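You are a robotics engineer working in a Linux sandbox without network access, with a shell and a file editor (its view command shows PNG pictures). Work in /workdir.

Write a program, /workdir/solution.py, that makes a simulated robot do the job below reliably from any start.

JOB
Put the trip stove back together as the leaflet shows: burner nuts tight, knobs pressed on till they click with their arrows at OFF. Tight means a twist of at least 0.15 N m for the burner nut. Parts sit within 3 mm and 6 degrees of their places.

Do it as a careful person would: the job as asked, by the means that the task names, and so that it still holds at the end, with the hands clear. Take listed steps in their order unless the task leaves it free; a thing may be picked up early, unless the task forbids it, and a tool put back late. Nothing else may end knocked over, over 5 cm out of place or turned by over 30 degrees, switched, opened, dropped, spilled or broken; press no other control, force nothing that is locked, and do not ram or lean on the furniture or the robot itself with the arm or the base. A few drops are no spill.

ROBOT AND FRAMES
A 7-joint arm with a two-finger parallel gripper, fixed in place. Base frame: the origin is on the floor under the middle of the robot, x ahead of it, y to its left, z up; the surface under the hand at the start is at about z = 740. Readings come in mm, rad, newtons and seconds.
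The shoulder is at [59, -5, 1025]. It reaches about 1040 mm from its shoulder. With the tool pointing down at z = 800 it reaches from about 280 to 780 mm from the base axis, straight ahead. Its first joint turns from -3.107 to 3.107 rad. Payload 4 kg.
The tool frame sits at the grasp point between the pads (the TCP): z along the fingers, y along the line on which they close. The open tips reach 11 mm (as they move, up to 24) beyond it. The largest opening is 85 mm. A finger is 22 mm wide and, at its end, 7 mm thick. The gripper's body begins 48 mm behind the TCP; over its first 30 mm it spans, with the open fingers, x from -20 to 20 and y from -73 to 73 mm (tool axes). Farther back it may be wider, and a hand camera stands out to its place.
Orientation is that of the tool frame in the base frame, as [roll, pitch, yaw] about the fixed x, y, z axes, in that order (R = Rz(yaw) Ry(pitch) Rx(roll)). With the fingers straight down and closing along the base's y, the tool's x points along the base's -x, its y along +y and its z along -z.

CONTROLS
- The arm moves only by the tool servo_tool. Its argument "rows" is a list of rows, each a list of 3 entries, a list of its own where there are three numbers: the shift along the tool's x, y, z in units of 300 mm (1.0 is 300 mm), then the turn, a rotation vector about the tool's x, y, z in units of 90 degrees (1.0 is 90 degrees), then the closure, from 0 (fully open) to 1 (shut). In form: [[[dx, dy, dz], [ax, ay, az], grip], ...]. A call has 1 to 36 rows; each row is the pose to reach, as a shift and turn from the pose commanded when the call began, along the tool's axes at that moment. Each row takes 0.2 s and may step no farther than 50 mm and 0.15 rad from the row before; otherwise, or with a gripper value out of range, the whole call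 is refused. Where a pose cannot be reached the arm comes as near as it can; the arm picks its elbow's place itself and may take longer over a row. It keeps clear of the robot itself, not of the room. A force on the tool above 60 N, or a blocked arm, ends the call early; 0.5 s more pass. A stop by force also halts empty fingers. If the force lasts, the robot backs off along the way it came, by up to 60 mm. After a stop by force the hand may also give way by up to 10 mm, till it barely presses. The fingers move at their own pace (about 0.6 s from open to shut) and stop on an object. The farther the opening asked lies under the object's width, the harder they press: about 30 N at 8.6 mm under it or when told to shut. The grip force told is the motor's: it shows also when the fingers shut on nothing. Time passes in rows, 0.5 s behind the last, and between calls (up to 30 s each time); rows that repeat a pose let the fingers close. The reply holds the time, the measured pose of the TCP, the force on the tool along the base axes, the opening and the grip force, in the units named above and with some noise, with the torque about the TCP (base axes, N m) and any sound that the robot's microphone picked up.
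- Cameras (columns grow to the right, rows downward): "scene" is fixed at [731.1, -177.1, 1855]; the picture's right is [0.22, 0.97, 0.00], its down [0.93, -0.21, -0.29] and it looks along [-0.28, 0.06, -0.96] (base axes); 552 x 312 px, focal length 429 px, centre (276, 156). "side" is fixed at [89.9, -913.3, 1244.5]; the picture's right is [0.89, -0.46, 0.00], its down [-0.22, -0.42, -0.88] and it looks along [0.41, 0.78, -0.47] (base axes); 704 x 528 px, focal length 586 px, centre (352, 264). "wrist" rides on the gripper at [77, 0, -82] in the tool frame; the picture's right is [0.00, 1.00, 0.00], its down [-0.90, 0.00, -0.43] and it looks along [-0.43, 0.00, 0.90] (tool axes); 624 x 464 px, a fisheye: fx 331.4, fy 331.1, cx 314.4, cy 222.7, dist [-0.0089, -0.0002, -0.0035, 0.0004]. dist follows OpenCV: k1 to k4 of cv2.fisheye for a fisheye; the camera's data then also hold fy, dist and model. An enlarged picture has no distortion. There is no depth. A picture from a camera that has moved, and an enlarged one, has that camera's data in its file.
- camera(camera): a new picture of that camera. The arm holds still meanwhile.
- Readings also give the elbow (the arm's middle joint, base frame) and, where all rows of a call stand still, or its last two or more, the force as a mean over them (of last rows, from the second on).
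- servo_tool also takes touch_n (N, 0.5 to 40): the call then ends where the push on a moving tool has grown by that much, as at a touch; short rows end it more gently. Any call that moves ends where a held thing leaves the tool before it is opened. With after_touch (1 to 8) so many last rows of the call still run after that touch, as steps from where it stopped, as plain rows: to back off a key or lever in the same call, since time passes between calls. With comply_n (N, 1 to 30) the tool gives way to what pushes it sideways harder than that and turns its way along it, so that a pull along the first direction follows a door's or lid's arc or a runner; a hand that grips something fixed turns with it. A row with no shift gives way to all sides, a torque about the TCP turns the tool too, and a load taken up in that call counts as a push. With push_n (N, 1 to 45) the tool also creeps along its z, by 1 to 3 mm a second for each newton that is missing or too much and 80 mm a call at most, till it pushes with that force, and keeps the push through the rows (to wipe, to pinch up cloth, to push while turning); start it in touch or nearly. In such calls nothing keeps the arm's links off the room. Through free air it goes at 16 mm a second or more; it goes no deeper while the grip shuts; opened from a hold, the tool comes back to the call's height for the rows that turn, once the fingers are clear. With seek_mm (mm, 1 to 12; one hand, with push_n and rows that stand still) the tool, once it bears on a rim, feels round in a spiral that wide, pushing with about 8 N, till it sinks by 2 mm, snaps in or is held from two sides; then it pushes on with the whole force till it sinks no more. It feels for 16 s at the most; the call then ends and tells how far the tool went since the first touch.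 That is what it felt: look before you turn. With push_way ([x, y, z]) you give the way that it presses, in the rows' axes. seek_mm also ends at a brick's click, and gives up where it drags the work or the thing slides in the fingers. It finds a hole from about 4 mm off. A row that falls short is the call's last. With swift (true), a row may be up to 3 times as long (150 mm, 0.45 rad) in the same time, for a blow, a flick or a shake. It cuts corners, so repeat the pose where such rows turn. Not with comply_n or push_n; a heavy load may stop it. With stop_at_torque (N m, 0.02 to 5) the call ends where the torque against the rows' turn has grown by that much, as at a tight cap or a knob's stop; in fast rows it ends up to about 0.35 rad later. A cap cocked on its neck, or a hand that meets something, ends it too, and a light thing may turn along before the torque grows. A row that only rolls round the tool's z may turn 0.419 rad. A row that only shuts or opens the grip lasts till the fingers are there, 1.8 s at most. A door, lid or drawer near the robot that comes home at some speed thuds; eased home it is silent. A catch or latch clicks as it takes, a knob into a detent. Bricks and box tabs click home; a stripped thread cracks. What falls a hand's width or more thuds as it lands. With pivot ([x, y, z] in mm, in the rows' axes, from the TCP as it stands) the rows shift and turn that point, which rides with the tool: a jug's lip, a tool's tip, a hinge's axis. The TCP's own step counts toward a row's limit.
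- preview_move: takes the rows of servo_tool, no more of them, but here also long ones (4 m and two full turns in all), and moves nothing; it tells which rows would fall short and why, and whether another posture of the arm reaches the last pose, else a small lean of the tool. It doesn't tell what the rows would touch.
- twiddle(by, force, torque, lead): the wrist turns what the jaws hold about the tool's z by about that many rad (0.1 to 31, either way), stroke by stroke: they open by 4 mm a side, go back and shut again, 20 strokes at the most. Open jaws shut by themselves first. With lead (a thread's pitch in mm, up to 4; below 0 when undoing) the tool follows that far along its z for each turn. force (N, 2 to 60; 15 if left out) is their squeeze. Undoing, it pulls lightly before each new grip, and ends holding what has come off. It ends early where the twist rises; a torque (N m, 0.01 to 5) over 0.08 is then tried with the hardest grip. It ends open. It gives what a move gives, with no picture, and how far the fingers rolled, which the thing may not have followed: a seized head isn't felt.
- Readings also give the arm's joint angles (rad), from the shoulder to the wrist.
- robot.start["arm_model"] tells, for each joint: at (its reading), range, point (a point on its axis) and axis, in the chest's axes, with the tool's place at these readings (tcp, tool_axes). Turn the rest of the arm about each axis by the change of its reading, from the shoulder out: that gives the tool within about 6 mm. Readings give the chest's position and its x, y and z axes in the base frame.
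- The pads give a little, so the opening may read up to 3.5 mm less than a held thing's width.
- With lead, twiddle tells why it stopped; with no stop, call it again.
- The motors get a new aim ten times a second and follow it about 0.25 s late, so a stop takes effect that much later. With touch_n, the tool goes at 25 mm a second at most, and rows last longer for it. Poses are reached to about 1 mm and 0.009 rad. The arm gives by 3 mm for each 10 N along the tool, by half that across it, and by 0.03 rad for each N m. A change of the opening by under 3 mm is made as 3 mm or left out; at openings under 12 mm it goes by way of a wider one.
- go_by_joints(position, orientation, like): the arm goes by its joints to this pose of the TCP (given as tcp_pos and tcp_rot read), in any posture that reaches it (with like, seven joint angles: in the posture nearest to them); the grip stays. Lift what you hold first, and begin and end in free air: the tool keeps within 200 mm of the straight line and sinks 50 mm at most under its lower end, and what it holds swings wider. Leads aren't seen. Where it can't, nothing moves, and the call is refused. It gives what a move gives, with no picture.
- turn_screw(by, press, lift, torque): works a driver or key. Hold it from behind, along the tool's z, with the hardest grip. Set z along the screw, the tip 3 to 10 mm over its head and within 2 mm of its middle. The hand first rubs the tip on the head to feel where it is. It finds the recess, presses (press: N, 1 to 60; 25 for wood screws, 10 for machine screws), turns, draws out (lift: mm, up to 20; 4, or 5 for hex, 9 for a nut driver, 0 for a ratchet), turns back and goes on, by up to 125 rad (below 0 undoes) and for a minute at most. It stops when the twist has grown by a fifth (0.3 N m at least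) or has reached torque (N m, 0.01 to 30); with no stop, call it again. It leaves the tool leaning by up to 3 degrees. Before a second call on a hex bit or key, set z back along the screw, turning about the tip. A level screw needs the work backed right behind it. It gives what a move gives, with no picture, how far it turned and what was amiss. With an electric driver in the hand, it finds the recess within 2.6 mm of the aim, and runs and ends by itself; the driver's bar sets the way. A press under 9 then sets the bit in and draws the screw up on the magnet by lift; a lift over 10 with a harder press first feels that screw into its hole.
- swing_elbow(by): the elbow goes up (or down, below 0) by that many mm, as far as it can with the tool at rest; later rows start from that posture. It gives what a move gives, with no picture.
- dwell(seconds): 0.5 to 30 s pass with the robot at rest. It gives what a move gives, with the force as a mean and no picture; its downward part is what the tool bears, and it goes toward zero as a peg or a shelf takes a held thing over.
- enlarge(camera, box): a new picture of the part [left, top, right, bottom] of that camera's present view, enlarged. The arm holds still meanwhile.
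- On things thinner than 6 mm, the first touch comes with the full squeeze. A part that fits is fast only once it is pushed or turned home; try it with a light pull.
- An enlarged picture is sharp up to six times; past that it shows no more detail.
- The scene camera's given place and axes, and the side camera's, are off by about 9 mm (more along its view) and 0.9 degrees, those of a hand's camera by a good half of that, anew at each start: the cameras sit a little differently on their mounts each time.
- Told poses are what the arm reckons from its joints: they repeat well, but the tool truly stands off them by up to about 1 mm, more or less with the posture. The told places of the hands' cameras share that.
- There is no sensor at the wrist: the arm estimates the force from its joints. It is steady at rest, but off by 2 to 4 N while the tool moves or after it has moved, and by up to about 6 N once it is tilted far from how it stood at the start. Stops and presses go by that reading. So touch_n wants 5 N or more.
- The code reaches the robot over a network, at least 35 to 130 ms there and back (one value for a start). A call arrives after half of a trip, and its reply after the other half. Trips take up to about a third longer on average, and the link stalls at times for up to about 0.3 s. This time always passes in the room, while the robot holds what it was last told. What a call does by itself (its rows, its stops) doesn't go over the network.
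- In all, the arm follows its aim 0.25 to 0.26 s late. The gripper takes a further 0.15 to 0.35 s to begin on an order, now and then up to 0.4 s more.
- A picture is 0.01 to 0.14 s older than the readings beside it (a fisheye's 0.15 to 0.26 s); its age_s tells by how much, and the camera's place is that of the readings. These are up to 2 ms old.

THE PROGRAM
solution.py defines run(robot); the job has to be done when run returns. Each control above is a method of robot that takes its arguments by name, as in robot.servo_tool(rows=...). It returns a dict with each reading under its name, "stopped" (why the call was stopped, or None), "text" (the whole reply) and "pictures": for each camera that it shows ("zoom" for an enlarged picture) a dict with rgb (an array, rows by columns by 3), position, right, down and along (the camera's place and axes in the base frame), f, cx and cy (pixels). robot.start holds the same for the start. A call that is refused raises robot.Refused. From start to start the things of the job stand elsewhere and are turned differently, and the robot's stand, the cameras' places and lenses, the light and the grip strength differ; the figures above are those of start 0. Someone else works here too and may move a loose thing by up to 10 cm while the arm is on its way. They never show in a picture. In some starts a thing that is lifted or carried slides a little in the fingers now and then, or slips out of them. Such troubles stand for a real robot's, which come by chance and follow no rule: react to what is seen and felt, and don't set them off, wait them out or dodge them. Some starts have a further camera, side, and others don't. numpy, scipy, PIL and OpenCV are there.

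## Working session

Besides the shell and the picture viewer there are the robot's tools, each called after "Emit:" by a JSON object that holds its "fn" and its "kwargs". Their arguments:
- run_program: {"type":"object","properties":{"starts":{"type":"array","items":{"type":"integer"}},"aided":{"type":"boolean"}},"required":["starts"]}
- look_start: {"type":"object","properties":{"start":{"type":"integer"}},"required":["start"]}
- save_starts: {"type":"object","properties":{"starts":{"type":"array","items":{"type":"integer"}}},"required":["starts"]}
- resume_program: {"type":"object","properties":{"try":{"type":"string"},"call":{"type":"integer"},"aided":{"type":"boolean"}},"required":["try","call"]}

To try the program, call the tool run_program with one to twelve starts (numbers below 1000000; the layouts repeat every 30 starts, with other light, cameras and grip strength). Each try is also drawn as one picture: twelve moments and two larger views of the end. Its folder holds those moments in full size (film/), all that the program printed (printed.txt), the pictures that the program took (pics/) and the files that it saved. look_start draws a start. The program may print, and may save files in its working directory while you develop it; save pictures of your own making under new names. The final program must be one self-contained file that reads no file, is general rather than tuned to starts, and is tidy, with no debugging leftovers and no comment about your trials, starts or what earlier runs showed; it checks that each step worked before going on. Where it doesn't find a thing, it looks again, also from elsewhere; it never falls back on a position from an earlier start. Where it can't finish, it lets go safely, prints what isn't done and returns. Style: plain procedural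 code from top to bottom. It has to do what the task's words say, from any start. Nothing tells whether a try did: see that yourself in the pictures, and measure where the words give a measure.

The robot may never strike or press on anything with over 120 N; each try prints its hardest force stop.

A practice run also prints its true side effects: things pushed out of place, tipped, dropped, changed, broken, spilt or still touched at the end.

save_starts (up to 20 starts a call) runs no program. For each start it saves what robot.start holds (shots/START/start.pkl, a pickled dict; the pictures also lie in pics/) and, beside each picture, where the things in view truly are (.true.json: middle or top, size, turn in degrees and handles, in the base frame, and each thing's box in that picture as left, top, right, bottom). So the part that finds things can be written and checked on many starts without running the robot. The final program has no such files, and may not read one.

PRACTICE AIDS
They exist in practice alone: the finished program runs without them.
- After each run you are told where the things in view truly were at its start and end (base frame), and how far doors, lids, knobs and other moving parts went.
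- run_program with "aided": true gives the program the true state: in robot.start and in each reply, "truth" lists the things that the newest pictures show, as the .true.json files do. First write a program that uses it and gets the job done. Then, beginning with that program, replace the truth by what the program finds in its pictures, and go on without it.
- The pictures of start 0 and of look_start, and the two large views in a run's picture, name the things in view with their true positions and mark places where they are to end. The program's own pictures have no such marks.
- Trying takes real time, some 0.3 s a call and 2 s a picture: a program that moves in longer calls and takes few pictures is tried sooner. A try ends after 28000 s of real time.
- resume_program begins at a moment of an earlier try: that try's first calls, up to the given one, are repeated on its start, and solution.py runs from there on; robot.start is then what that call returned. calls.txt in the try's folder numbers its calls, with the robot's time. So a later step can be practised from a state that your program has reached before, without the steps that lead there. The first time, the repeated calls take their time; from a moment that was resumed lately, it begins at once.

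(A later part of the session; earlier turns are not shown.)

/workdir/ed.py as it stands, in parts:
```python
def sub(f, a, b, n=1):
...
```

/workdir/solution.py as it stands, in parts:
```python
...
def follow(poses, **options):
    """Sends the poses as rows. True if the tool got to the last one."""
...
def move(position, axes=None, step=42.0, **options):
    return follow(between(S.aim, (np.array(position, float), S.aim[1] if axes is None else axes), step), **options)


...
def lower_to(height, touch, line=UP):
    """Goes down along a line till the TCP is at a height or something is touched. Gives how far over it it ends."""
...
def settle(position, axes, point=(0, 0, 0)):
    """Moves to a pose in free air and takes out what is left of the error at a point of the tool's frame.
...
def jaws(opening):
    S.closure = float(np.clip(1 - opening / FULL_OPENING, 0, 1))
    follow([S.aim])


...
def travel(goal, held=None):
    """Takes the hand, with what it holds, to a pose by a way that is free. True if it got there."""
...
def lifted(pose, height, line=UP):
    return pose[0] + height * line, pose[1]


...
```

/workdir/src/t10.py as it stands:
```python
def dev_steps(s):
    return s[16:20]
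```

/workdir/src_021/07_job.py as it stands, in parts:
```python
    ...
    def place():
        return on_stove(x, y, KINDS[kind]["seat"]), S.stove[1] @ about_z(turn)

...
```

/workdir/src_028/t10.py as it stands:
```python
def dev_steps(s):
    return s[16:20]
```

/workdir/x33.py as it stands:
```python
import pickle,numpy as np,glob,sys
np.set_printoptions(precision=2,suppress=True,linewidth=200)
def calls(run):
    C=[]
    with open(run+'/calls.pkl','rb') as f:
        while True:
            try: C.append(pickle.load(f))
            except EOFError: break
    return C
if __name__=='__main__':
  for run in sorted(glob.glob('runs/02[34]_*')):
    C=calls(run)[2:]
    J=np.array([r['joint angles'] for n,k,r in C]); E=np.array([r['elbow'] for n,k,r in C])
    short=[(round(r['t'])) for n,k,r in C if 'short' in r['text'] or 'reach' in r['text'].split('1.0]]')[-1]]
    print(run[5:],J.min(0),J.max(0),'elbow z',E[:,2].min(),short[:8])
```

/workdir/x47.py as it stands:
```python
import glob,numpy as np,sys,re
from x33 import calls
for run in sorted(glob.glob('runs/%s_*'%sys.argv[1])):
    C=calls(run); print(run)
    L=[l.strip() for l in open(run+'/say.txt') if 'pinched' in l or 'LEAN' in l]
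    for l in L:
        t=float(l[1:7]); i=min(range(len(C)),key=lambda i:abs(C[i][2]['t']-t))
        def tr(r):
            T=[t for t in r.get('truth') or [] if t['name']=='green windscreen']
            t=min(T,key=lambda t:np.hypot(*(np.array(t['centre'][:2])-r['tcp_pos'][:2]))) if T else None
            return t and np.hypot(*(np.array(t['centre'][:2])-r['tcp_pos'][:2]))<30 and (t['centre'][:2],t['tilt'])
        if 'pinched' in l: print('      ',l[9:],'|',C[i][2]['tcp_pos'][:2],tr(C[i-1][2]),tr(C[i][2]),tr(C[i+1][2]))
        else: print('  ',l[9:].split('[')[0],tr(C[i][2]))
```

Emit:
{"fn": "run_program", "kwargs": {"starts": [2,3,4,6,15,24], "aided": true}}

```text
start 2: the program ran to its end; ended at 344 s after 237 calls; force stops 0; side effects: none; picture: runs/029_start2/film.png
truly, at the start (base frame, mm): trip stove middle [444.0, 349.0, 792.0], turned -44.0 degrees; drip pan middle [99.0, 458.0, 748.0], turned -47.0 degrees; brass flame ring middle [48.0, 571.0, 744.0], turned -107.0 degrees; copper simmer ring middle [154.0, 761.0, 744.0], turned 148.0 degrees; copper simmer ring middle [432.0, 722.0, 744.0], turned 157.0 degrees; black burner plate middle [298.0, 202.0, 744.0], turned 28.0 degrees; brass flame ring middle [28.0, 681.0, 744.0], turned 0.0 degrees; black burner plate middle [438.0, 76.0, 744.0], turned 138.0 degrees; drip pan middle [200.0, 540.0, 748.0], turned -37.0 degrees; iron grate bar middle [525.0, 55.0, 779.0], turned -45.0 degrees; iron grate bar middle [554.0, 26.0, 779.0], turned -45.0 degrees; green windscreen middle [687.0, 121.0, 802.0], turned -45.0 degrees; green windscreen middle [654.0, 89.0, 802.0], turned -45.0 degrees; iron grate bar middle [584.0, -4.0, 779.0], turned -45.0 degrees; iron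 grate bar middle [614.0, -34.0, 779.0], turned -45.0 degrees; green windscreen middle [743.0, 178.0, 802.0], turned -45.0 degrees
truly, at the end (base frame, mm): trip stove middle [444.0, 349.0, 792.0], turned -44.0 degrees; drip pan middle [99.0, 458.0, 748.0], turned -47.0 degrees; brass flame ring middle [48.0, 571.0, 744.0], turned -107.0 degrees; copper simmer ring middle [154.0, 761.0, 744.0], turned 148.0 degrees; copper simmer ring middle [432.0, 722.0, 744.0], turned 157.0 degrees; black burner plate middle [298.0, 202.0, 744.0], turned 28.0 degrees; brass flame ring middle [28.0, 681.0, 744.0], turned 0.0 degrees; black burner plate middle [438.0, 76.0, 744.0], turned 138.0 degrees; drip pan middle [200.0, 540.0, 748.0], turned -37.0 degrees; iron grate bar middle [525.0, 55.0, 779.0], turned -45.0 degrees; iron grate bar middle [554.0, 26.0, 779.0], turned -45.0 degrees; green windscreen middle [444.0, 504.0, 849.0], turned -44.0 degrees; green windscreen middle [300.0, 501.0, 849.0], turned -134.0 degrees; iron grate bar middle [584.0, -4.0, 779.0], turned -45.0 degrees; iron grate bar middle [614.0, -34.0, 779.0], turned -45.0 degrees; green windscreen middle [590.0, 224.0, 849.0], turned -134.0 degrees
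[ 180.0] NOT SEATED windscreen
[ 222.7] LEAN 0 4.2 [-3.142, -0.004, 0.811]
[ 239.9] LEAN 1 -0.2 [-3.142, -0.004, 0.811]
[ 243.6] LEAN 0 4.2 [-3.14, -0.003, -0.756]
[ 255.1] LEAN 1 -2.8 [-3.14, -0.003, -0.756]
[ 266.7] LEAN 2 5.2 [-3.138, -0.003, -0.756]
[ 277.8] LEAN 3 -1.5 [-3.14, -0.003, -0.756]
[ 280.1] LEAN 0 -4.8 [-3.14, -0.003, -0.756]
[ 295.5] LEAN 1 2.5 [-3.138, -0.003, -0.756]
[ 309.6] LEAN 2 -3.5 [-3.14, -0.003, -0.759]
[ 324.4] LEAN 3 -0.5 [-3.138, -0.003, -0.759]
[ 328.0] LEAN 0 -4.2 [3.134, -0.004, 0.808]
[ 340.8] LEAN 1 0.5 [3.14, -0.004, 0.808]
The stove is put together.

start 3: the program ran to its end; ended at 238 s after 150 calls; force stops 0; side effects: none; picture: runs/029_start3/film.png
truly, at the start (base frame, mm): trip stove middle [524.0, -98.0, 792.0], turned -94.0 degrees; drip pan middle [336.0, 218.0, 748.0], turned -85.0 degrees; brass flame ring middle [321.0, 381.0, 744.0], turned -125.0 degrees; copper simmer ring middle [493.0, 436.0, 744.0], turned -141.0 degrees; copper simmer ring middle [640.0, 297.0, 744.0], turned 149.0 degrees; black burner plate middle [322.0, -295.0, 744.0], turned -135.0 degrees; brass flame ring middle [727.0, 208.0, 744.0], turned -161.0 degrees; black burner plate middle [317.0, -143.0, 744.0], turned -96.0 degrees; drip pan middle [473.0, 199.0, 748.0], turned -87.0 degrees; iron grate bar middle [360.0, -382.0, 779.0], turned -90.0 degrees; iron grate bar middle [360.0, -424.0, 779.0], turned -90.0 degrees; green windscreen middle [521.0, -450.0, 802.0], turned -90.0 degrees; green windscreen middle [475.0, -450.0, 802.0], turned -90.0 degrees; iron grate bar middle [360.0, -466.0, 779.0], turned -90.0 degrees; iron grate bar middle [360.0, -508.0, 779.0], turned -90.0 degrees; green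 windscreen middle [601.0, -450.0, 802.0], turned -90.0 degrees
truly, at the end (base frame, mm): trip stove middle [524.0, -98.0, 792.0], turned -94.0 degrees; drip pan middle [336.0, 218.0, 748.0], turned -85.0 degrees; brass flame ring middle [321.0, 381.0, 744.0], turned -125.0 degrees; copper simmer ring middle [493.0, 436.0, 744.0], turned -141.0 degrees; copper simmer ring middle [640.0, 297.0, 744.0], turned 149.0 degrees; black burner plate middle [322.0, -295.0, 744.0], turned -135.0 degrees; brass flame ring middle [727.0, 208.0, 744.0], turned -161.0 degrees; black burner plate middle [317.0, -143.0, 744.0], turned -96.0 degrees; drip pan middle [473.0, 199.0, 748.0], turned -87.0 degrees; iron grate bar middle [360.0, -382.0, 779.0], turned -90.0 degrees; iron grate bar middle [360.0, -424.0, 779.0], turned -90.0 degrees; green windscreen middle [642.0, 2.0, 849.0], turned -94.0 degrees; green windscreen middle [547.0, 110.0, 849.0], turned -3.0 degrees; iron grate bar middle [360.0, -466.0, 779.0], turned -90.0 degrees; iron grate bar middle [360.0, -508.0, 779.0], turned -90.0 degrees; green windscreen middle [523.0, -291.0, 849.0], turned -4.0 degrees
[ 198.7] LEAN 0 -1.2 [-3.14, 0.004, -0.063]
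[ 202.2] LEAN 0 -0.8 [3.14, 0.004, -1.632]
[ 204.2] LEAN 0 -3.8 [-3.141, 0.004, -1.632]
[ 218.4] LEAN 1 6.0 [-3.142, 0.003, -1.632]
[ 232.2] LEAN 2 -1.2 [3.14, 0.004, -1.632]
[ 235.7] LEAN 0 -0.2 [-3.142, 0.002, -0.061]
The stove is put together.

start 4: the program ran to its end; ended at 289 s after 200 calls; force stops 0; side effects: none; picture: runs/029_start4/film.png
truly, at the start (base frame, mm): trip stove middle [483.0, -152.0, 792.0], turned -92.0 degrees; drip pan middle [261.0, 205.0, 748.0], turned -2.0 degrees; brass flame ring middle [629.0, 249.0, 744.0], turned -131.0 degrees; copper simmer ring middle [239.0, 388.0, 744.0], turned -77.0 degrees; copper simmer ring middle [597.0, 158.0, 744.0], turned -17.0 degrees; black burner plate middle [289.0, -114.0, 744.0], turned -161.0 degrees; brass flame ring middle [332.0, 349.0, 744.0], turned 4.0 degrees; black burner plate middle [248.0, -339.0, 744.0], turned 62.0 degrees; drip pan middle [403.0, 169.0, 748.0], turned -111.0 degrees; iron grate bar middle [310.0, -432.0, 779.0], turned -90.0 degrees; iron grate bar middle [310.0, -474.0, 779.0], turned -90.0 degrees; green windscreen middle [471.0, -500.0, 802.0], turned -90.0 degrees; green windscreen middle [425.0, -500.0, 802.0], turned -90.0 degrees; iron grate bar middle [310.0, -516.0, 779.0], turned -90.0 degrees; iron grate bar middle [310.0, -558.0, 779.0], turned -90.0 degrees; green windscreen middle [551.0, -500.0, 802.0], turned -90.0 degrees
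truly, at the end (base frame, mm): trip stove middle [483.0, -152.0, 792.0], turned -92.0 degrees; drip pan middle [261.0, 205.0, 748.0], turned -2.0 degrees; brass flame ring middle [629.0, 249.0, 744.0], turned -131.0 degrees; copper simmer ring middle [239.0, 388.0, 744.0], turned -77.0 degrees; copper simmer ring middle [597.0, 158.0, 744.0], turned -17.0 degrees; black burner plate middle [289.0, -114.0, 744.0], turned -161.0 degrees; brass flame ring middle [332.0, 349.0, 744.0], turned 4.0 degrees; black burner plate middle [248.0, -339.0, 744.0], turned 62.0 degrees; drip pan middle [403.0, 169.0, 748.0], turned -111.0 degrees; iron grate bar middle [310.0, -432.0, 779.0], turned -90.0 degrees; iron grate bar middle [310.0, -474.0, 779.0], turned -90.0 degrees; green windscreen middle [598.0, -49.0, 849.0], turned -92.0 degrees; green windscreen middle [499.0, 56.0, 849.0], turned -2.0 degrees; iron grate bar middle [310.0, -516.0, 779.0], turned -90.0 degrees; iron grate bar middle [310.0, -558.0, 779.0], turned -90.0 degrees; green windscreen middle [488.0, -343.0, 849.0], turned -2.0 degrees
[ 201.9] LEAN 0 5.8 [-3.138, -0.003, -0.03]
[ 213.5] LEAN 1 -3.8 [-3.14, -0.004, -0.032]
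[ 226.8] LEAN 2 6.0 [-3.138, -0.004, -0.03]
[ 236.9] LEAN 3 -2.8 [-3.138, -0.003, -0.023]
[ 249.8] LEAN 4 4.2 [-3.138, -0.003, -0.025]
[ 254.9] LEAN 0 3.8 [-3.14, 0.002, -1.597]
[ 269.7] LEAN 1 0.0 [-3.14, 0.004, -1.597]
[ 271.8] LEAN 0 5.2 [-3.138, 0.002, -1.597]
[ 283.4] LEAN 1 0.2 [-3.14, 0.002, -1.599]
[ 286.9] LEAN 0 1.0 [3.14, -0.003, -0.025]
All parts are on, but a windscreen leans in its slot.

start 6: the program ran to its end; ended at 286 s after 185 calls; force stops 0; side effects: none; picture: runs/029_start6/film.png
truly, at the start (base frame, mm): trip stove middle [527.0, -65.0, 792.0], turned -91.0 degrees; drip pan middle [330.0, 260.0, 748.0], turned -103.0 degrees; brass flame ring middle [627.0, 424.0, 744.0], turned -106.0 degrees; copper simmer ring middle [476.0, 365.0, 744.0], turned 101.0 degrees; copper simmer ring middle [633.0, 223.0, 744.0], turned -172.0 degrees; black burner plate middle [341.0, -48.0, 744.0], turned -81.0 degrees; brass flame ring middle [348.0, 376.0, 744.0], turned 106.0 degrees; black burner plate middle [317.0, -215.0, 744.0], turned 72.0 degrees; drip pan middle [473.0, 249.0, 748.0], turned -90.0 degrees; iron grate bar middle [360.0, -332.0, 779.0], turned -90.0 degrees; iron grate bar middle [360.0, -374.0, 779.0], turned -90.0 degrees; green windscreen middle [521.0, -400.0, 802.0], turned -90.0 degrees; green windscreen middle [475.0, -400.0, 802.0], turned -90.0 degrees; iron grate bar middle [360.0, -416.0, 779.0], turned -90.0 degrees; iron grate bar middle [360.0, -458.0, 779.0], turned -90.0 degrees; green windscreen middle [601.0, -400.0, 802.0], turned -90.0 degrees
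truly, at the end (base frame, mm): trip stove middle [527.0, -65.0, 792.0], turned -91.0 degrees; drip pan middle [330.0, 260.0, 748.0], turned -103.0 degrees; brass flame ring middle [627.0, 424.0, 744.0], turned -106.0 degrees; copper simmer ring middle [476.0, 365.0, 744.0], turned 101.0 degrees; copper simmer ring middle [633.0, 223.0, 744.0], turned -172.0 degrees; black burner plate middle [341.0, -48.0, 744.0], turned -81.0 degrees; brass flame ring middle [348.0, 376.0, 744.0], turned 106.0 degrees; black burner plate middle [317.0, -215.0, 744.0], turned 72.0 degrees; drip pan middle [473.0, 249.0, 748.0], turned -90.0 degrees; iron grate bar middle [360.0, -332.0, 779.0], turned -90.0 degrees; iron grate bar middle [360.0, -374.0, 779.0], turned -90.0 degrees; green windscreen middle [641.0, 38.0, 849.0], turned -91.0 degrees; green windscreen middle [541.0, 143.0, 849.0], turned -1.0 degrees; iron grate bar middle [360.0, -416.0, 779.0], turned -90.0 degrees; iron grate bar middle [360.0, -458.0, 779.0], turned -90.0 degrees; green windscreen middle [534.0, -258.0, 849.0], turned -1.0 degrees
[ 209.1] LEAN 0 4.5 [-3.14, 0.0, -0.016]
[ 219.1] LEAN 1 3.8 [-3.141, 0.0, -0.016]
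[ 229.1] LEAN 2 3.0 [3.14, 0.002, -0.016]
[ 240.1] LEAN 3 -1.0 [3.14, 0.002, -0.018]
[ 243.7] LEAN 0 -4.0 [3.14, 0.002, -1.584]
[ 254.0] LEAN 1 2.5 [-3.14, 0.001, -1.585]
[ 264.0] LEAN 2 -0.5 [-3.141, 0.001, -1.585]
[ 266.1] LEAN 0 4.5 [-3.14, 0.001, -1.585]
[ 280.2] LEAN 1 -0.8 [3.142, 0.002, -1.586]
[ 283.8] LEAN 0 0.5 [3.141, -0.005, -0.016]
The stove is put together.

start 15: the program ran to its end; ended at 224 s after 142 calls; force stops 0; side effects: none; picture: runs/029_start15/film.png
truly, at the start (base frame, mm): trip stove middle [465.0, 310.0, 792.0], turned -41.0 degrees; drip pan middle [125.0, 420.0, 748.0], turned -35.0 degrees; brass flame ring middle [12.0, 520.0, 744.0], turned -16.0 degrees; copper simmer ring middle [122.0, 564.0, 744.0], turned -68.0 degrees; copper simmer ring middle [51.0, 612.0, 744.0], turned -20.0 degrees; black burner plate middle [423.0, 73.0, 744.0], turned 88.0 degrees; brass flame ring middle [317.0, 758.0, 744.0], turned 28.0 degrees; black burner plate middle [312.0, 156.0, 744.0], turned 82.0 degrees; drip pan middle [232.0, 516.0, 748.0], turned -46.0 degrees; iron grate bar middle [560.0, 20.0, 779.0], turned -45.0 degrees; iron grate bar middle [590.0, -10.0, 779.0], turned -45.0 degrees; green windscreen middle [722.0, 86.0, 802.0], turned -45.0 degrees; green windscreen middle [689.0, 53.0, 802.0], turned -45.0 degrees; iron grate bar middle [619.0, -39.0, 779.0], turned -45.0 degrees; iron grate bar middle [649.0, -69.0, 779.0], turned -45.0 degrees; green windscreen middle [778.0, 142.0, 802.0], turned -45.0 degrees
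truly, at the end (base frame, mm): trip stove middle [465.0, 310.0, 792.0], turned -41.0 degrees; drip pan middle [125.0, 420.0, 748.0], turned -35.0 degrees; brass flame ring middle [12.0, 520.0, 744.0], turned -16.0 degrees; copper simmer ring middle [122.0, 564.0, 744.0], turned -68.0 degrees; copper simmer ring middle [51.0, 612.0, 744.0], turned -20.0 degrees; black burner plate middle [423.0, 73.0, 744.0], turned 88.0 degrees; brass flame ring middle [317.0, 758.0, 744.0], turned 28.0 degrees; black burner plate middle [312.0, 156.0, 744.0], turned 82.0 degrees; drip pan middle [232.0, 516.0, 748.0], turned -46.0 degrees; iron grate bar middle [560.0, 20.0, 779.0], turned -45.0 degrees; iron grate bar middle [590.0, -10.0, 779.0], turned -45.0 degrees; green windscreen middle [459.0, 464.0, 849.0], turned -41.0 degrees; green windscreen middle [315.0, 455.0, 849.0], turned -131.0 degrees; iron grate bar middle [619.0, -39.0, 779.0], turned -45.0 degrees; iron grate bar middle [649.0, -69.0, 779.0], turned -45.0 degrees; green windscreen middle [617.0, 191.0, 849.0], turned -131.0 degrees
[ 191.2] LEAN 0 0.5 [-3.136, -0.004, 0.85]
[ 194.7] LEAN 0 -3.0 [-3.138, 0.005, -0.719]
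[ 205.3] LEAN 1 0.5 [3.141, 0.003, -0.719]
[ 207.3] LEAN 0 5.0 [3.141, 0.002, -0.719]
[ 218.5] LEAN 1 -1.2 [3.141, 0.003, -0.719]
[ 222.0] LEAN 0 0.0 [-3.138, -0.002, 0.85]
The stove is put together.

start 24: the program ran to its end; ended at 295 s after 213 calls; force stops 0; side effects: none; picture: runs/029_start24/film.png
truly, at the start (base frame, mm): trip stove middle [565.0, -11.0, 792.0], turned -92.0 degrees; drip pan middle [381.0, 308.0, 748.0], turned -79.0 degrees; brass flame ring middle [506.0, 279.0, 744.0], turned 3.0 degrees; copper simmer ring middle [700.0, 288.0, 744.0], turned -89.0 degrees; copper simmer ring middle [683.0, 398.0, 744.0], turned -145.0 degrees; black burner plate middle [358.0, 45.0, 744.0], turned -116.0 degrees; brass flame ring middle [578.0, 489.0, 744.0], turned -95.0 degrees; black burner plate middle [372.0, -186.0, 744.0], turned -21.0 degrees; drip pan middle [427.0, 509.0, 748.0], turned 61.0 degrees; iron grate bar middle [410.0, -282.0, 779.0], turned -90.0 degrees; iron grate bar middle [410.0, -324.0, 779.0], turned -90.0 degrees; green windscreen middle [571.0, -350.0, 802.0], turned -90.0 degrees; green windscreen middle [525.0, -350.0, 802.0], turned -90.0 degrees; iron grate bar middle [410.0, -366.0, 779.0], turned -90.0 degrees; iron grate bar middle [410.0, -408.0, 779.0], turned -90.0 degrees; green windscreen middle [651.0, -350.0, 802.0], turned -90.0 degrees
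truly, at the end (base frame, mm): trip stove middle [565.0, -11.0, 792.0], turned -92.0 degrees; drip pan middle [381.0, 308.0, 748.0], turned -79.0 degrees; brass flame ring middle [506.0, 279.0, 744.0], turned 3.0 degrees; copper simmer ring middle [700.0, 288.0, 744.0], turned -89.0 degrees; copper simmer ring middle [683.0, 398.0, 744.0], turned -145.0 degrees; black burner plate middle [358.0, 45.0, 744.0], turned -116.0 degrees; brass flame ring middle [578.0, 489.0, 744.0], turned -95.0 degrees; black burner plate middle [372.0, -186.0, 744.0], turned -21.0 degrees; drip pan middle [427.0, 509.0, 748.0], turned 61.0 degrees; iron grate bar middle [410.0, -282.0, 779.0], turned -90.0 degrees; iron grate bar middle [410.0, -324.0, 779.0], turned -90.0 degrees; green windscreen middle [680.0, 92.0, 849.0], turned -92.0 degrees; green windscreen middle [582.0, 198.0, 849.0], turned -2.0 degrees; iron grate bar middle [410.0, -366.0, 779.0], turned -90.0 degrees; iron grate bar middle [410.0, -408.0, 779.0], turned -90.0 degrees; green windscreen middle [571.0, -204.0, 849.0], turned -2.0 degrees
[ 198.0] LEAN 0 3.8 [3.141, 0.0, -0.033]
[ 210.7] LEAN 1 -3.5 [-3.14, 0.0, -0.031]
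[ 223.3] LEAN 2 -0.5 [3.141, 0.005, -0.03]
[ 226.7] LEAN 0 0.2 [3.14, 0.004, -1.604]
[ 229.6] LEAN 0 3.2 [3.14, 0.004, -1.604]
[ 243.6] LEAN 1 3.5 [3.138, 0.002, -1.6]
[ 253.6] LEAN 2 3.5 [3.137, 0.001, -1.6]
[ 269.3] LEAN 3 -1.5 [3.137, 0.001, -1.6]
[ 272.7] LEAN 0 -5.2 [3.141, 0.0, -0.035]
[ 282.5] LEAN 1 3.8 [-3.14, 0.0, -0.028]
[ 292.4] LEAN 2 1.5 [-3.14, 0.0, -0.028]
The stove is put together.
```

```bash
cd /workdir && python3 x47.py 029 | grep -v "False False False"
```

```text
runs/029_start15
   LEAN 0 0.5  ([617.0, 191.0], 0)
   LEAN 0 -3.0  False
   LEAN 1 0.5  False
   LEAN 0 5.0  ([461.0, 466.0], 2)
       pinched 6.1 [ -0.35  -1.15 118.15] [-2.2, 0.0, 0.0] | [457.7, 463.4] ([459.0, 464.0], 1) ([459.0, 464.0], 1) ([459.0, 464.0], 1)
   LEAN 1 -1.2  ([459.0, 464.0], 1)
   LEAN 0 0.0  ([315.0, 455.0], 0)
runs/029_start2
   LEAN 0 4.2  ([589.0, 225.0], 3)
       pinched 6.1 [  0.31  -1.04 117.6 ] [1.2, 1.1, 1.2] | [591.1, 223.0] ([591.0, 224.0], 0) ([591.0, 224.0], 1) ([590.0, 224.0], 0)
   LEAN 1 -0.2  ([590.0, 224.0], 0)
   LEAN 0 4.2  False
   LEAN 1 -2.8  False
   LEAN 2 5.2  False
   LEAN 3 -1.5  False
   LEAN 0 -4.8  ([443.0, 502.0], 3)
       pinched 6.1 [  0.35   0.69 117.7 ] [-0.5, 0.5, -1.7] | [445.1, 503.5] ([444.0, 504.0], 1) ([444.0, 504.0], 0) ([445.0, 505.0], 2)
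   LEAN 1 2.5  ([445.0, 505.0], 2)
       pinched 6.1 [ -0.04  -0.78 118.  ] [0.2, 0.6, 1.1] | [443.8, 502.7] ([444.0, 504.0], 0) ([444.0, 504.0], 1) ([443.0, 503.0], 2)
   LEAN 2 -3.5  ([443.0, 503.0], 2)
       pinched 6.1 [  0.7    0.47 117.5 ] [1.6, -0.3, 0.1] | [445.2, 503.1] ([444.0, 504.0], 0) ([444.0, 504.0], 0) ([444.0, 504.0], 0)
   LEAN 3 -0.5  ([444.0, 504.0], 0)
   LEAN 0 -4.2  ([302.0, 499.0], 2)
       pinched 6.1 [  0.38   0.77 118.  ] [-1.1, -1.1, 0.6] | [299.5, 500.9] ([300.0, 500.0], 0) ([300.0, 501.0], 1) ([300.0, 501.0], 1)
   LEAN 1 0.5  ([300.0, 501.0], 1)
runs/029_start24
   LEAN 0 3.8  ([571.0, -202.0], 2)
       pinched 6.1 [ -0.66  -1.49 117.55] [1.7, 0.7, 0.2] | [569.7, -205.0] ([571.0, -204.0], 0) ([571.0, -204.0], 1) ([571.0, -205.0], 2)
   LEAN 1 -3.5  ([571.0, -205.0], 2)
       pinched 6.1 [ -0.01   0.23 117.55] [-0.7, 0.3, -0.1] | [570.4, -203.3] ([571.0, -204.0], 1) ([571.0, -204.0], 0) ([571.0, -204.0], 0)
   LEAN 2 -0.5  ([571.0, -204.0], 0)
   LEAN 0 0.2  False
   LEAN 0 3.2  ([683.0, 92.0], 2)
       pinched 6.1 [ -0.18  -0.81 117.55] [0.2, 0.3, 0.2] | [680.2, 92.1] ([681.0, 92.0], 0) ([681.0, 92.0], 1) ([683.0, 92.0], 2)
   LEAN 1 3.5  ([683.0, 92.0], 2)
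       pinched 6.1 [ -0.58  -1.02 117.65] [-0.7, -0.6, 0.5] | [680.0, 92.5] ([681.0, 92.0], 0) ([680.0, 92.0], 1) ([683.0, 92.0], 2)
   LEAN 2 3.5  ([683.0, 92.0], 2)
       pinched 6.1 [ -0.18  -0.81 117.45] [1.3, 0.0, 0.6] | [680.2, 92.1] ([681.0, 92.0], 1) ([681.0, 92.0], 1) ([680.0, 92.0], 1)
   LEAN 3 -1.5  ([680.0, 92.0], 1)
   LEAN 0 -5.2  ([582.0, 194.0], 3)
       pinched 6.1 [ -0.15   1.29 118.45] [3.1, 1.0, -0.5] | [581.9, 198.6] ([582.0, 197.0], 0) ([582.0, 197.0], 1) ([582.0, 199.0], 3)
   LEAN 1 3.8  ([582.0, 199.0], 3)
       pinched 6.1 [  0.3   -0.6  118.15] [0.0, -0.4, 1.5] | [582.3, 196.7] ([582.0, 196.0], 0) ([582.0, 196.0], 0) ([582.0, 198.0], 1)
   LEAN 2 1.5  ([582.0, 198.0], 1)
runs/029_start3
   LEAN 0 -1.2  ([523.0, -291.0], 1)
   LEAN 0 -0.8  False
   LEAN 0 -3.8  ([641.0, 1.0], 3)
       pinched 5.9 [ -0.3    1.32 117.54] [-0.5, -1.0, 1.1] | [643.5, 1.7] ([643.0, 1.0], 1) ([644.0, 2.0], 0) ([646.0, 2.0], 3)
   LEAN 1 6.0  ([646.0, 2.0], 3)
       pinched 5.9 [  0.02  -0.56 117.74] [-0.9, -0.1, 3.1] | [641.6, 1.5] ([643.0, 2.0], 0) ([643.0, 2.0], 1) ([642.0, 2.0], 1)
   LEAN 2 -1.2  ([642.0, 2.0], 1)
   LEAN 0 -0.2  ([547.0, 110.0], 0)
runs/029_start4
   LEAN 0 5.8  ([488.0, -342.0], 3)
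       pinched 6.0 [  0.36  -0.94 117.45] [0.9, -0.8, -0.7] | [487.7, -345.4] ([488.0, -345.0], 0) ([488.0, -345.0], 1) ([488.0, -347.0], 3)
   LEAN 1 -3.8  ([488.0, -347.0], 3)
       pinched 6.0 [  0.01   0.95 118.35] [2.1, 0.8, 0.1] | [487.4, -343.5] ([488.0, -344.0], 0) ([488.0, -344.0], 0) ([488.0, -342.0], 3)
   LEAN 2 6.0  ([488.0, -342.0], 3)
       pinched 6.0 [  0.06  -0.85 118.45] [1.4, -0.3, 0.0] | [487.4, -345.3] ([488.0, -345.0], 0) ([487.0, -345.0], 1) ([487.0, -346.0], 3)
   LEAN 3 -2.8  ([487.0, -346.0], 3)
       pinched 6.0 [ -0.49   1.04 117.55] [1.6, 0.4, 0.0] | [486.9, -343.4] ([488.0, -344.0], 0) ([488.0, -344.0], 0) ([488.0, -343.0], 2)
   LEAN 4 4.2  ([488.0, -343.0], 2)
   LEAN 0 3.8  False
   LEAN 1 0.0  False
   LEAN 0 5.2  ([601.0, -49.0], 2)
       pinched 6.0 [  0.15  -0.55 118.55] [2.9, 1.4, 3.3] | [596.7, -48.9] ([598.0, -49.0], 1) ([598.0, -49.0], 1) ([598.0, -49.0], 1)
   LEAN 1 0.2  ([598.0, -49.0], 1)
   LEAN 0 1.0  ([499.0, 56.0], 0)
runs/029_start6
   LEAN 0 4.5  ([534.0, -256.0], 2)
       pinched 6.0 [ -0.09  -0.9  117.91] [-0.5, 1.3, 1.4] | [533.8, -258.5] ([534.0, -258.0], 0) ([534.0, -258.0], 1) ([534.0, -256.0], 2)
   LEAN 1 3.8  ([534.0, -256.0], 2)
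       pinched 6.0 [  0.11  -0.5  117.91] [-0.4, -0.8, -1.0] | [534.0, -258.1] ([534.0, -258.0], 0) ([534.0, -258.0], 1) ([534.0, -256.0], 1)
   LEAN 2 3.0  ([534.0, -256.0], 1)
       pinched 6.0 [ -0.08  -1.4  117.61] [-1.7, -0.3, 0.4] | [533.8, -259.0] ([534.0, -258.0], 0) ([534.0, -258.0], 1) ([534.0, -258.0], 1)
   LEAN 3 -1.0  ([534.0, -258.0], 1)
   LEAN 0 -4.0  False
   LEAN 1 2.5  False
   LEAN 2 -0.5  False
   LEAN 0 4.5  ([643.0, 39.0], 2)
       pinched 6.0 [  0.03  -0.36 117.71] [-0.2, -1.2, 1.2] | [640.6, 39.1] ([641.0, 39.0], 0) ([641.0, 38.0], 1) ([641.0, 38.0], 1)
   LEAN 1 -0.8  ([641.0, 38.0], 1)
   LEAN 0 0.5  ([541.0, 143.0], 0)
```

```bash
cd /workdir && python3 - <<'E'
from ed import sub
sub('08_','''    for attempt in range(5):
        travel(lifted(pinch, 50))''','''    for attempt in range(7):
        travel(lifted(pinch, 50))''')
sub('08_','''        if attempt < 4 and settle(*lifted(pinch, 22)) and lower_to(pinch[0][2], 7) < 4:
            settle(*pinch)
            jaws(0)
            away = -np.sign(lean) * place[1][:, 1]
            follow([lifted(pinch, shift, away) for shift in (1.5, 3, 3, 3, 1.5, 0.5, 0.5)])
''','''        away = -np.sign(lean) * place[1][:, 1]
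        pinch = lifted(pinch, 0.35 if attempt else 0.2, away)
        if attempt < 6 and settle(*lifted(pinch, 22)) and lower_to(pinch[0][2], 7) < 4:
            settle(*pinch)
            jaws(0)
            move(*lifted(pinch, 2.7, away), step=1.5)
            settle(*pinch)
''')
E
cat src/0*.py src/dev.py src/t10.py > solution.py; python3 -c "import ast;ast.parse(open('solution.py').read())"
```

```text
(no output)
```

Emit:
{"fn": "run_program", "kwargs": {"starts": [32,33,34,36,45,54], "aided": true}}

```text
start 32: the program ran to its end; ended at 203 s after 116 calls; force stops 0; side effects: none; picture: runs/030_start32/film.png
truly, at the start (base frame, mm): trip stove middle [444.0, 349.0, 792.0], turned -44.0 degrees; drip pan middle [99.0, 458.0, 748.0], turned -47.0 degrees; brass flame ring middle [48.0, 571.0, 744.0], turned -107.0 degrees; copper simmer ring middle [154.0, 761.0, 744.0], turned 148.0 degrees; copper simmer ring middle [432.0, 722.0, 744.0], turned 157.0 degrees; black burner plate middle [298.0, 202.0, 744.0], turned 28.0 degrees; brass flame ring middle [28.0, 681.0, 744.0], turned 0.0 degrees; black burner plate middle [438.0, 76.0, 744.0], turned 138.0 degrees; drip pan middle [200.0, 540.0, 748.0], turned -37.0 degrees; iron grate bar middle [525.0, 55.0, 779.0], turned -45.0 degrees; iron grate bar middle [554.0, 26.0, 779.0], turned -45.0 degrees; green windscreen middle [687.0, 121.0, 802.0], turned -45.0 degrees; green windscreen middle [654.0, 89.0, 802.0], turned -45.0 degrees; iron grate bar middle [584.0, -4.0, 779.0], turned -45.0 degrees; iron grate bar middle [614.0, -34.0, 779.0], turned -45.0 degrees; green windscreen middle [743.0, 178.0, 802.0], turned -45.0 degrees
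truly, at the end (base frame, mm): trip stove middle [444.0, 349.0, 792.0], turned -44.0 degrees; drip pan middle [99.0, 458.0, 748.0], turned -47.0 degrees; brass flame ring middle [48.0, 571.0, 744.0], turned -107.0 degrees; copper simmer ring middle [154.0, 761.0, 744.0], turned 148.0 degrees; copper simmer ring middle [432.0, 722.0, 744.0], turned 157.0 degrees; black burner plate middle [298.0, 202.0, 744.0], turned 28.0 degrees; brass flame ring middle [28.0, 681.0, 744.0], turned 0.0 degrees; black burner plate middle [438.0, 76.0, 744.0], turned 138.0 degrees; drip pan middle [200.0, 540.0, 748.0], turned -37.0 degrees; iron grate bar middle [525.0, 55.0, 779.0], turned -45.0 degrees; iron grate bar middle [554.0, 26.0, 779.0], turned -45.0 degrees; green windscreen middle [446.0, 504.0, 849.0], turned -44.0 degrees; green windscreen middle [300.0, 499.0, 849.0], turned -134.0 degrees; iron grate bar middle [584.0, -4.0, 779.0], turned -45.0 degrees; iron grate bar middle [614.0, -34.0, 779.0], turned -45.0 degrees; green windscreen middle [590.0, 224.0, 849.0], turned -134.0 degrees
[ 190.6] LEAN 0 0.0 [3.138, 0.002, 0.81]
[ 194.2] LEAN 0 -2.0 [-3.14, 0.001, -0.765]
[ 196.4] LEAN 0 1.5 [-3.138, 0.0, -0.765]
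[ 200.0] LEAN 0 -1.0 [3.138, -0.002, 0.805]
The stove is put together.

start 33: the program ran to its end; ended at 311 s after 227 calls; force stops 0; side effects: none; picture: runs/030_start33/film.png
truly, at the start (base frame, mm): trip stove middle [524.0, -98.0, 792.0], turned -94.0 degrees; drip pan middle [336.0, 218.0, 748.0], turned -85.0 degrees; brass flame ring middle [321.0, 381.0, 744.0], turned -125.0 degrees; copper simmer ring middle [493.0, 436.0, 744.0], turned -141.0 degrees; copper simmer ring middle [640.0, 297.0, 744.0], turned 149.0 degrees; black burner plate middle [322.0, -295.0, 744.0], turned -135.0 degrees; brass flame ring middle [727.0, 208.0, 744.0], turned -161.0 degrees; black burner plate middle [317.0, -143.0, 744.0], turned -96.0 degrees; drip pan middle [473.0, 199.0, 748.0], turned -87.0 degrees; iron grate bar middle [360.0, -382.0, 779.0], turned -90.0 degrees; iron grate bar middle [360.0, -424.0, 779.0], turned -90.0 degrees; green windscreen middle [521.0, -450.0, 802.0], turned -90.0 degrees; green windscreen middle [475.0, -450.0, 802.0], turned -90.0 degrees; iron grate bar middle [360.0, -466.0, 779.0], turned -90.0 degrees; iron grate bar middle [360.0, -508.0, 779.0], turned -90.0 degrees; green windscreen middle [601.0, -450.0, 802.0], turned -90.0 degrees
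truly, at the end (base frame, mm): trip stove middle [524.0, -98.0, 792.0], turned -94.0 degrees; drip pan middle [336.0, 218.0, 748.0], turned -85.0 degrees; brass flame ring middle [321.0, 381.0, 744.0], turned -125.0 degrees; copper simmer ring middle [493.0, 436.0, 744.0], turned -141.0 degrees; copper simmer ring middle [640.0, 297.0, 744.0], turned 149.0 degrees; black burner plate middle [322.0, -295.0, 744.0], turned -135.0 degrees; brass flame ring middle [727.0, 208.0, 744.0], turned -161.0 degrees; black burner plate middle [317.0, -143.0, 744.0], turned -96.0 degrees; drip pan middle [473.0, 199.0, 748.0], turned -87.0 degrees; iron grate bar middle [360.0, -382.0, 779.0], turned -90.0 degrees; iron grate bar middle [360.0, -424.0, 779.0], turned -90.0 degrees; green windscreen middle [643.0, 1.0, 849.0], turned -93.0 degrees; green windscreen middle [547.0, 110.0, 849.0], turned -4.0 degrees; iron grate bar middle [360.0, -466.0, 779.0], turned -90.0 degrees; iron grate bar middle [360.0, -508.0, 779.0], turned -90.0 degrees; green windscreen middle [523.0, -290.0, 849.0], turned -3.0 degrees
[ 211.2] LEAN 0 6.0 [-3.141, 0.002, -0.061]
[ 224.5] LEAN 1 -3.5 [3.14, 0.002, -0.061]
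[ 238.0] LEAN 2 6.0 [-3.14, 0.002, -0.061]
[ 249.2] LEAN 3 3.2 [-3.14, 0.002, -0.061]
[ 264.6] LEAN 4 -3.5 [-3.141, 0.002, -0.061]
[ 278.9] LEAN 5 5.5 [-3.138, 0.002, -0.062]
[ 298.1] LEAN 6 1.8 [-3.142, 0.0, -0.06]
[ 301.6] LEAN 0 1.2 [-3.138, 0.002, -1.63]
[ 304.6] LEAN 0 1.8 [-3.138, 0.002, -1.63]
[ 308.1] LEAN 0 1.0 [-3.141, -0.005, -0.059]
The stove is put together.

start 34: the program ran to its end; ended at 268 s after 186 calls; force stops 0; side effects: none; picture: runs/030_start34/film.png
truly, at the start (base frame, mm): trip stove middle [483.0, -152.0, 792.0], turned -92.0 degrees; drip pan middle [261.0, 204.0, 748.0], turned -2.0 degrees; brass flame ring middle [629.0, 249.0, 744.0], turned -131.0 degrees; copper simmer ring middle [239.0, 388.0, 744.0], turned -77.0 degrees; copper simmer ring middle [597.0, 158.0, 744.0], turned -17.0 degrees; black burner plate middle [289.0, -114.0, 744.0], turned -161.0 degrees; brass flame ring middle [332.0, 349.0, 744.0], turned 4.0 degrees; black burner plate middle [248.0, -339.0, 744.0], turned 62.0 degrees; drip pan middle [403.0, 169.0, 748.0], turned -111.0 degrees; iron grate bar middle [310.0, -432.0, 779.0], turned -90.0 degrees; iron grate bar middle [310.0, -474.0, 779.0], turned -90.0 degrees; green windscreen middle [471.0, -500.0, 802.0], turned -90.0 degrees; green windscreen middle [425.0, -500.0, 802.0], turned -90.0 degrees; iron grate bar middle [310.0, -516.0, 779.0], turned -90.0 degrees; iron grate bar middle [310.0, -558.0, 779.0], turned -90.0 degrees; green windscreen middle [551.0, -500.0, 802.0], turned -90.0 degrees
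truly, at the end (base frame, mm): trip stove middle [483.0, -152.0, 792.0], turned -92.0 degrees; drip pan middle [261.0, 204.0, 748.0], turned -2.0 degrees; brass flame ring middle [629.0, 249.0, 744.0], turned -131.0 degrees; copper simmer ring middle [239.0, 388.0, 744.0], turned -77.0 degrees; copper simmer ring middle [597.0, 158.0, 744.0], turned -17.0 degrees; black burner plate middle [289.0, -114.0, 744.0], turned -161.0 degrees; brass flame ring middle [332.0, 349.0, 744.0], turned 4.0 degrees; black burner plate middle [248.0, -339.0, 744.0], turned 62.0 degrees; drip pan middle [403.0, 169.0, 748.0], turned -111.0 degrees; iron grate bar middle [310.0, -432.0, 779.0], turned -90.0 degrees; iron grate bar middle [310.0, -474.0, 779.0], turned -90.0 degrees; green windscreen middle [597.0, -50.0, 849.0], turned -92.0 degrees; green windscreen middle [501.0, 54.0, 849.0], turned -2.0 degrees; iron grate bar middle [310.0, -516.0, 779.0], turned -90.0 degrees; iron grate bar middle [310.0, -558.0, 779.0], turned -90.0 degrees; green windscreen middle [488.0, -346.0, 849.0], turned -2.0 degrees
[ 191.3] LEAN 0 4.2 [-3.136, -0.003, -0.028]
[ 201.7] LEAN 1 -4.0 [-3.138, -0.003, -0.029]
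[ 212.1] LEAN 2 -1.8 [-3.136, -0.003, -0.03]
[ 215.5] LEAN 0 1.2 [-3.138, 0.003, -1.604]
[ 217.6] LEAN 0 -3.2 [-3.138, 0.003, -1.604]
[ 229.3] LEAN 1 6.0 [-3.138, 0.005, -1.602]
[ 238.8] LEAN 2 -2.0 [3.141, 0.005, -1.602]
[ 242.3] LEAN 0 -5.0 [-3.14, -0.005, -0.033]
[ 254.1] LEAN 1 4.5 [-3.138, -0.004, -0.033]
[ 265.2] LEAN 2 -2.0 [-3.135, 0.0, -0.035]
The stove is put together.

start 36: the program ran to its end; ended at 271 s after 182 calls; force stops 0; side effects: none; picture: runs/030_start36/film.png
truly, at the start (base frame, mm): trip stove middle [527.0, -65.0, 792.0], turned -91.0 degrees; drip pan middle [330.0, 260.0, 748.0], turned -103.0 degrees; brass flame ring middle [627.0, 424.0, 744.0], turned -106.0 degrees; copper simmer ring middle [476.0, 365.0, 744.0], turned 101.0 degrees; copper simmer ring middle [633.0, 223.0, 744.0], turned -172.0 degrees; black burner plate middle [341.0, -48.0, 744.0], turned -81.0 degrees; brass flame ring middle [348.0, 376.0, 744.0], turned 106.0 degrees; black burner plate middle [317.0, -215.0, 744.0], turned 72.0 degrees; drip pan middle [473.0, 249.0, 748.0], turned -90.0 degrees; iron grate bar middle [360.0, -332.0, 779.0], turned -90.0 degrees; iron grate bar middle [360.0, -374.0, 779.0], turned -90.0 degrees; green windscreen middle [521.0, -400.0, 802.0], turned -90.0 degrees; green windscreen middle [475.0, -400.0, 802.0], turned -90.0 degrees; iron grate bar middle [360.0, -416.0, 779.0], turned -90.0 degrees; iron grate bar middle [360.0, -458.0, 779.0], turned -90.0 degrees; green windscreen middle [601.0, -400.0, 802.0], turned -90.0 degrees
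truly, at the end (base frame, mm): trip stove middle [527.0, -65.0, 792.0], turned -91.0 degrees; drip pan middle [330.0, 260.0, 748.0], turned -103.0 degrees; brass flame ring middle [627.0, 424.0, 744.0], turned -106.0 degrees; copper simmer ring middle [476.0, 365.0, 744.0], turned 101.0 degrees; copper simmer ring middle [633.0, 223.0, 744.0], turned -172.0 degrees; black burner plate middle [341.0, -48.0, 744.0], turned -81.0 degrees; brass flame ring middle [348.0, 376.0, 744.0], turned 106.0 degrees; black burner plate middle [317.0, -215.0, 744.0], turned 72.0 degrees; drip pan middle [473.0, 249.0, 748.0], turned -90.0 degrees; iron grate bar middle [360.0, -332.0, 779.0], turned -90.0 degrees; iron grate bar middle [360.0, -374.0, 779.0], turned -90.0 degrees; green windscreen middle [642.0, 39.0, 849.0], turned -91.0 degrees; green windscreen middle [541.0, 143.0, 849.0], turned -1.0 degrees; iron grate bar middle [360.0, -416.0, 779.0], turned -90.0 degrees; iron grate bar middle [360.0, -458.0, 779.0], turned -90.0 degrees; green windscreen middle [534.0, -259.0, 849.0], turned -1.0 degrees
[ 207.2] LEAN 0 4.8 [3.14, 0.0, -0.019]
[ 219.6] LEAN 1 -2.0 [-3.14, 0.0, -0.02]
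[ 223.2] LEAN 0 -4.2 [-3.142, 0.0, -1.584]
[ 234.8] LEAN 1 0.8 [-3.138, 0.0, -1.585]
[ 237.0] LEAN 0 -3.5 [-3.138, 0.0, -1.585]
[ 251.4] LEAN 1 4.5 [-3.137, 0.0, -1.586]
[ 264.8] LEAN 2 1.2 [-3.138, 0.0, -1.587]
[ 268.4] LEAN 0 0.5 [-3.14, -0.002, -0.017]
The stove is put together.

start 45: the program ran to its end; ended at 275 s after 198 calls; force stops 0; side effects: none; picture: runs/030_start45/film.png
truly, at the start (base frame, mm): trip stove middle [465.0, 310.0, 792.0], turned -41.0 degrees; drip pan middle [125.0, 420.0, 748.0], turned -35.0 degrees; brass flame ring middle [12.0, 520.0, 744.0], turned -16.0 degrees; copper simmer ring middle [122.0, 564.0, 744.0], turned -68.0 degrees; copper simmer ring middle [51.0, 612.0, 744.0], turned -20.0 degrees; black burner plate middle [423.0, 73.0, 744.0], turned 88.0 degrees; brass flame ring middle [317.0, 758.0, 744.0], turned 28.0 degrees; black burner plate middle [312.0, 156.0, 744.0], turned 82.0 degrees; drip pan middle [232.0, 516.0, 748.0], turned -46.0 degrees; iron grate bar middle [560.0, 20.0, 779.0], turned -45.0 degrees; iron grate bar middle [590.0, -10.0, 779.0], turned -45.0 degrees; green windscreen middle [722.0, 86.0, 802.0], turned -45.0 degrees; green windscreen middle [689.0, 53.0, 802.0], turned -45.0 degrees; iron grate bar middle [619.0, -39.0, 779.0], turned -45.0 degrees; iron grate bar middle [649.0, -69.0, 779.0], turned -45.0 degrees; green windscreen middle [778.0, 142.0, 802.0], turned -45.0 degrees
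truly, at the end (base frame, mm): trip stove middle [465.0, 310.0, 792.0], turned -41.0 degrees; drip pan middle [125.0, 420.0, 748.0], turned -35.0 degrees; brass flame ring middle [12.0, 520.0, 744.0], turned -16.0 degrees; copper simmer ring middle [122.0, 564.0, 744.0], turned -68.0 degrees; copper simmer ring middle [51.0, 612.0, 744.0], turned -20.0 degrees; black burner plate middle [423.0, 73.0, 744.0], turned 88.0 degrees; brass flame ring middle [317.0, 758.0, 744.0], turned 28.0 degrees; black burner plate middle [312.0, 156.0, 744.0], turned 82.0 degrees; drip pan middle [232.0, 516.0, 748.0], turned -46.0 degrees; iron grate bar middle [560.0, 20.0, 779.0], turned -45.0 degrees; iron grate bar middle [590.0, -10.0, 779.0], turned -45.0 degrees; green windscreen middle [459.0, 464.0, 849.0], turned -41.0 degrees; green windscreen middle [315.0, 454.0, 849.0], turned -131.0 degrees; iron grate bar middle [619.0, -39.0, 779.0], turned -45.0 degrees; iron grate bar middle [649.0, -69.0, 779.0], turned -45.0 degrees; green windscreen middle [618.0, 192.0, 849.0], turned -131.0 degrees
[ 198.9] LEAN 0 1.5 [-3.138, -0.002, 0.857]
[ 202.5] LEAN 0 -3.8 [-3.14, 0.0, -0.714]
[ 214.1] LEAN 1 1.5 [-3.138, 0.0, -0.714]
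[ 216.2] LEAN 0 5.5 [-3.138, 0.0, -0.714]
[ 228.1] LEAN 1 -2.5 [-3.138, 0.0, -0.716]
[ 244.0] LEAN 2 7.2 [-3.134, 0.0, -0.716]
[ 255.4] LEAN 3 2.5 [-3.138, 0.0, -0.712]
[ 268.9] LEAN 4 0.8 [-3.138, 0.0, -0.712]
[ 272.4] LEAN 0 1.0 [-3.14, -0.005, 0.86]
The stove is put together.

start 54: the program ran to its end; ended at 323 s after 234 calls; force stops 0; side effects: none; picture: runs/030_start54/film.png
truly, at the start (base frame, mm): trip stove middle [565.0, -11.0, 792.0], turned -92.0 degrees; drip pan middle [381.0, 308.0, 748.0], turned -79.0 degrees; brass flame ring middle [506.0, 279.0, 744.0], turned 3.0 degrees; copper simmer ring middle [700.0, 288.0, 744.0], turned -89.0 degrees; copper simmer ring middle [683.0, 398.0, 744.0], turned -145.0 degrees; black burner plate middle [358.0, 45.0, 744.0], turned -116.0 degrees; brass flame ring middle [578.0, 489.0, 744.0], turned -95.0 degrees; black burner plate middle [372.0, -186.0, 744.0], turned -21.0 degrees; drip pan middle [427.0, 509.0, 748.0], turned 61.0 degrees; iron grate bar middle [410.0, -282.0, 779.0], turned -90.0 degrees; iron grate bar middle [410.0, -324.0, 779.0], turned -90.0 degrees; green windscreen middle [571.0, -350.0, 802.0], turned -90.0 degrees; green windscreen middle [525.0, -350.0, 802.0], turned -90.0 degrees; iron grate bar middle [410.0, -366.0, 779.0], turned -90.0 degrees; iron grate bar middle [410.0, -408.0, 779.0], turned -90.0 degrees; green windscreen middle [651.0, -350.0, 802.0], turned -90.0 degrees
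truly, at the end (base frame, mm): trip stove middle [565.0, -11.0, 792.0], turned -92.0 degrees; drip pan middle [381.0, 308.0, 748.0], turned -79.0 degrees; brass flame ring middle [506.0, 279.0, 744.0], turned 3.0 degrees; copper simmer ring middle [700.0, 288.0, 744.0], turned -89.0 degrees; copper simmer ring middle [683.0, 398.0, 744.0], turned -145.0 degrees; black burner plate middle [358.0, 45.0, 744.0], turned -116.0 degrees; brass flame ring middle [578.0, 489.0, 744.0], turned -95.0 degrees; black burner plate middle [372.0, -186.0, 744.0], turned -21.0 degrees; drip pan middle [427.0, 509.0, 748.0], turned 61.0 degrees; iron grate bar middle [410.0, -282.0, 779.0], turned -90.0 degrees; iron grate bar middle [410.0, -324.0, 779.0], turned -90.0 degrees; green windscreen middle [680.0, 92.0, 849.0], turned -92.0 degrees; green windscreen middle [582.0, 197.0, 849.0], turned -2.0 degrees; iron grate bar middle [410.0, -366.0, 779.0], turned -90.0 degrees; iron grate bar middle [410.0, -408.0, 779.0], turned -90.0 degrees; green windscreen middle [571.0, -203.0, 849.0], turned -2.0 degrees
[ 209.4] LEAN 0 5.2 [-3.136, 0.002, -0.029]
[ 222.6] LEAN 1 -4.5 [-3.138, 0.002, -0.03]
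[ 238.2] LEAN 2 5.2 [-3.137, 0.003, -0.029]
[ 248.8] LEAN 3 2.5 [-3.138, 0.003, -0.031]
[ 263.8] LEAN 4 3.0 [-3.138, 0.004, -0.03]
[ 276.3] LEAN 5 -0.8 [-3.138, 0.002, -0.03]
[ 279.9] LEAN 0 -1.8 [-3.14, 0.004, -1.599]
[ 282.0] LEAN 0 -3.8 [-3.14, 0.004, -1.599]
[ 297.4] LEAN 1 5.0 [-3.139, 0.003, -1.598]
[ 307.3] LEAN 2 3.5 [3.142, 0.003, -1.6]
[ 317.3] LEAN 3 -1.8 [3.14, 0.003, -1.6]
[ 320.9] LEAN 0 0.0 [-3.142, -0.003, -0.032]
The stove is put together.
```

```bash
cd /workdir && python3 - <<'E'
from ed import sub
sub('08_','move(*lifted(pinch, 2.7, away), step=1.5)','move(*lifted(pinch, 1.7, away), step=1.5)')
sub('08_','pinch = lifted(pinch, 0.35 if attempt else 0.2, away)','pinch = lifted(pinch, 0.3, away)')
E
sed -n '/^def lean_of/,$p' src/08_set.py
cat src/0*.py src/dev.py src/t10.py > solution.py; python3 -c "import ast;ast.parse(open('solution.py').read())"
```

```text
def lean_of(place):
    """How far aside of its place the green bead of a mounted screen is seen from straight above."""
    view, shifts = look_at(SCREEN, place), np.arange(-11, 11.1, 0.25)
    lines = [colours_at(view, place, np.array([[x, y, 105] for x in range(-80, 81, 5)])) for y in shifts]
    green = [np.median(np.log(colours) @ [-1, 2, -1]) if len(colours) else 0.0 for colours in lines]
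    return shifts[10 + np.convolve(green, np.ones(21), "valid").argmax()]


def straighten(place):
    """Looks whether the screen at a place leans in its slot, and if so rocks it upright by its bead.
    True if it stands upright in the end."""
    ways = [holding(SCREEN, (place[0] + 33 * UP, place[1] @ about_z(turn)), lean)
            for lean in sorted(np.arange(-0.48, 0.41, 0.04), key=abs) for turn in (0, np.pi)]
    pinch = min(ways, key=lambda pose: reach_fault(pose) + reach_fault(lifted(pose, 50)))
    S.closure = 1 - 26 / FULL_OPENING
    for attempt in range(7):
        travel(lifted(pinch, 50))
        lean = lean_of(place)
        say("LEAN", attempt, "%.1f" % lean, S.now["tcp_rot"])
        if abs(lean) < 2.5:
            return True
        away = -np.sign(lean) * place[1][:, 1]
        pinch = lifted(pinch, 0.3, away)
        if attempt < 6 and settle(*lifted(pinch, 22)) and lower_to(pinch[0][2], 7) < 4:
            settle(*pinch)
            jaws(0)
            move(*lifted(pinch, 1.7, away), step=1.5)
            settle(*pinch)
            say("pinched", S.now["grip_width"], grip_of(place, tool_pose())[0], S.now["ft_force"])
            jaws(26)
        rise(50)
    return False
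```

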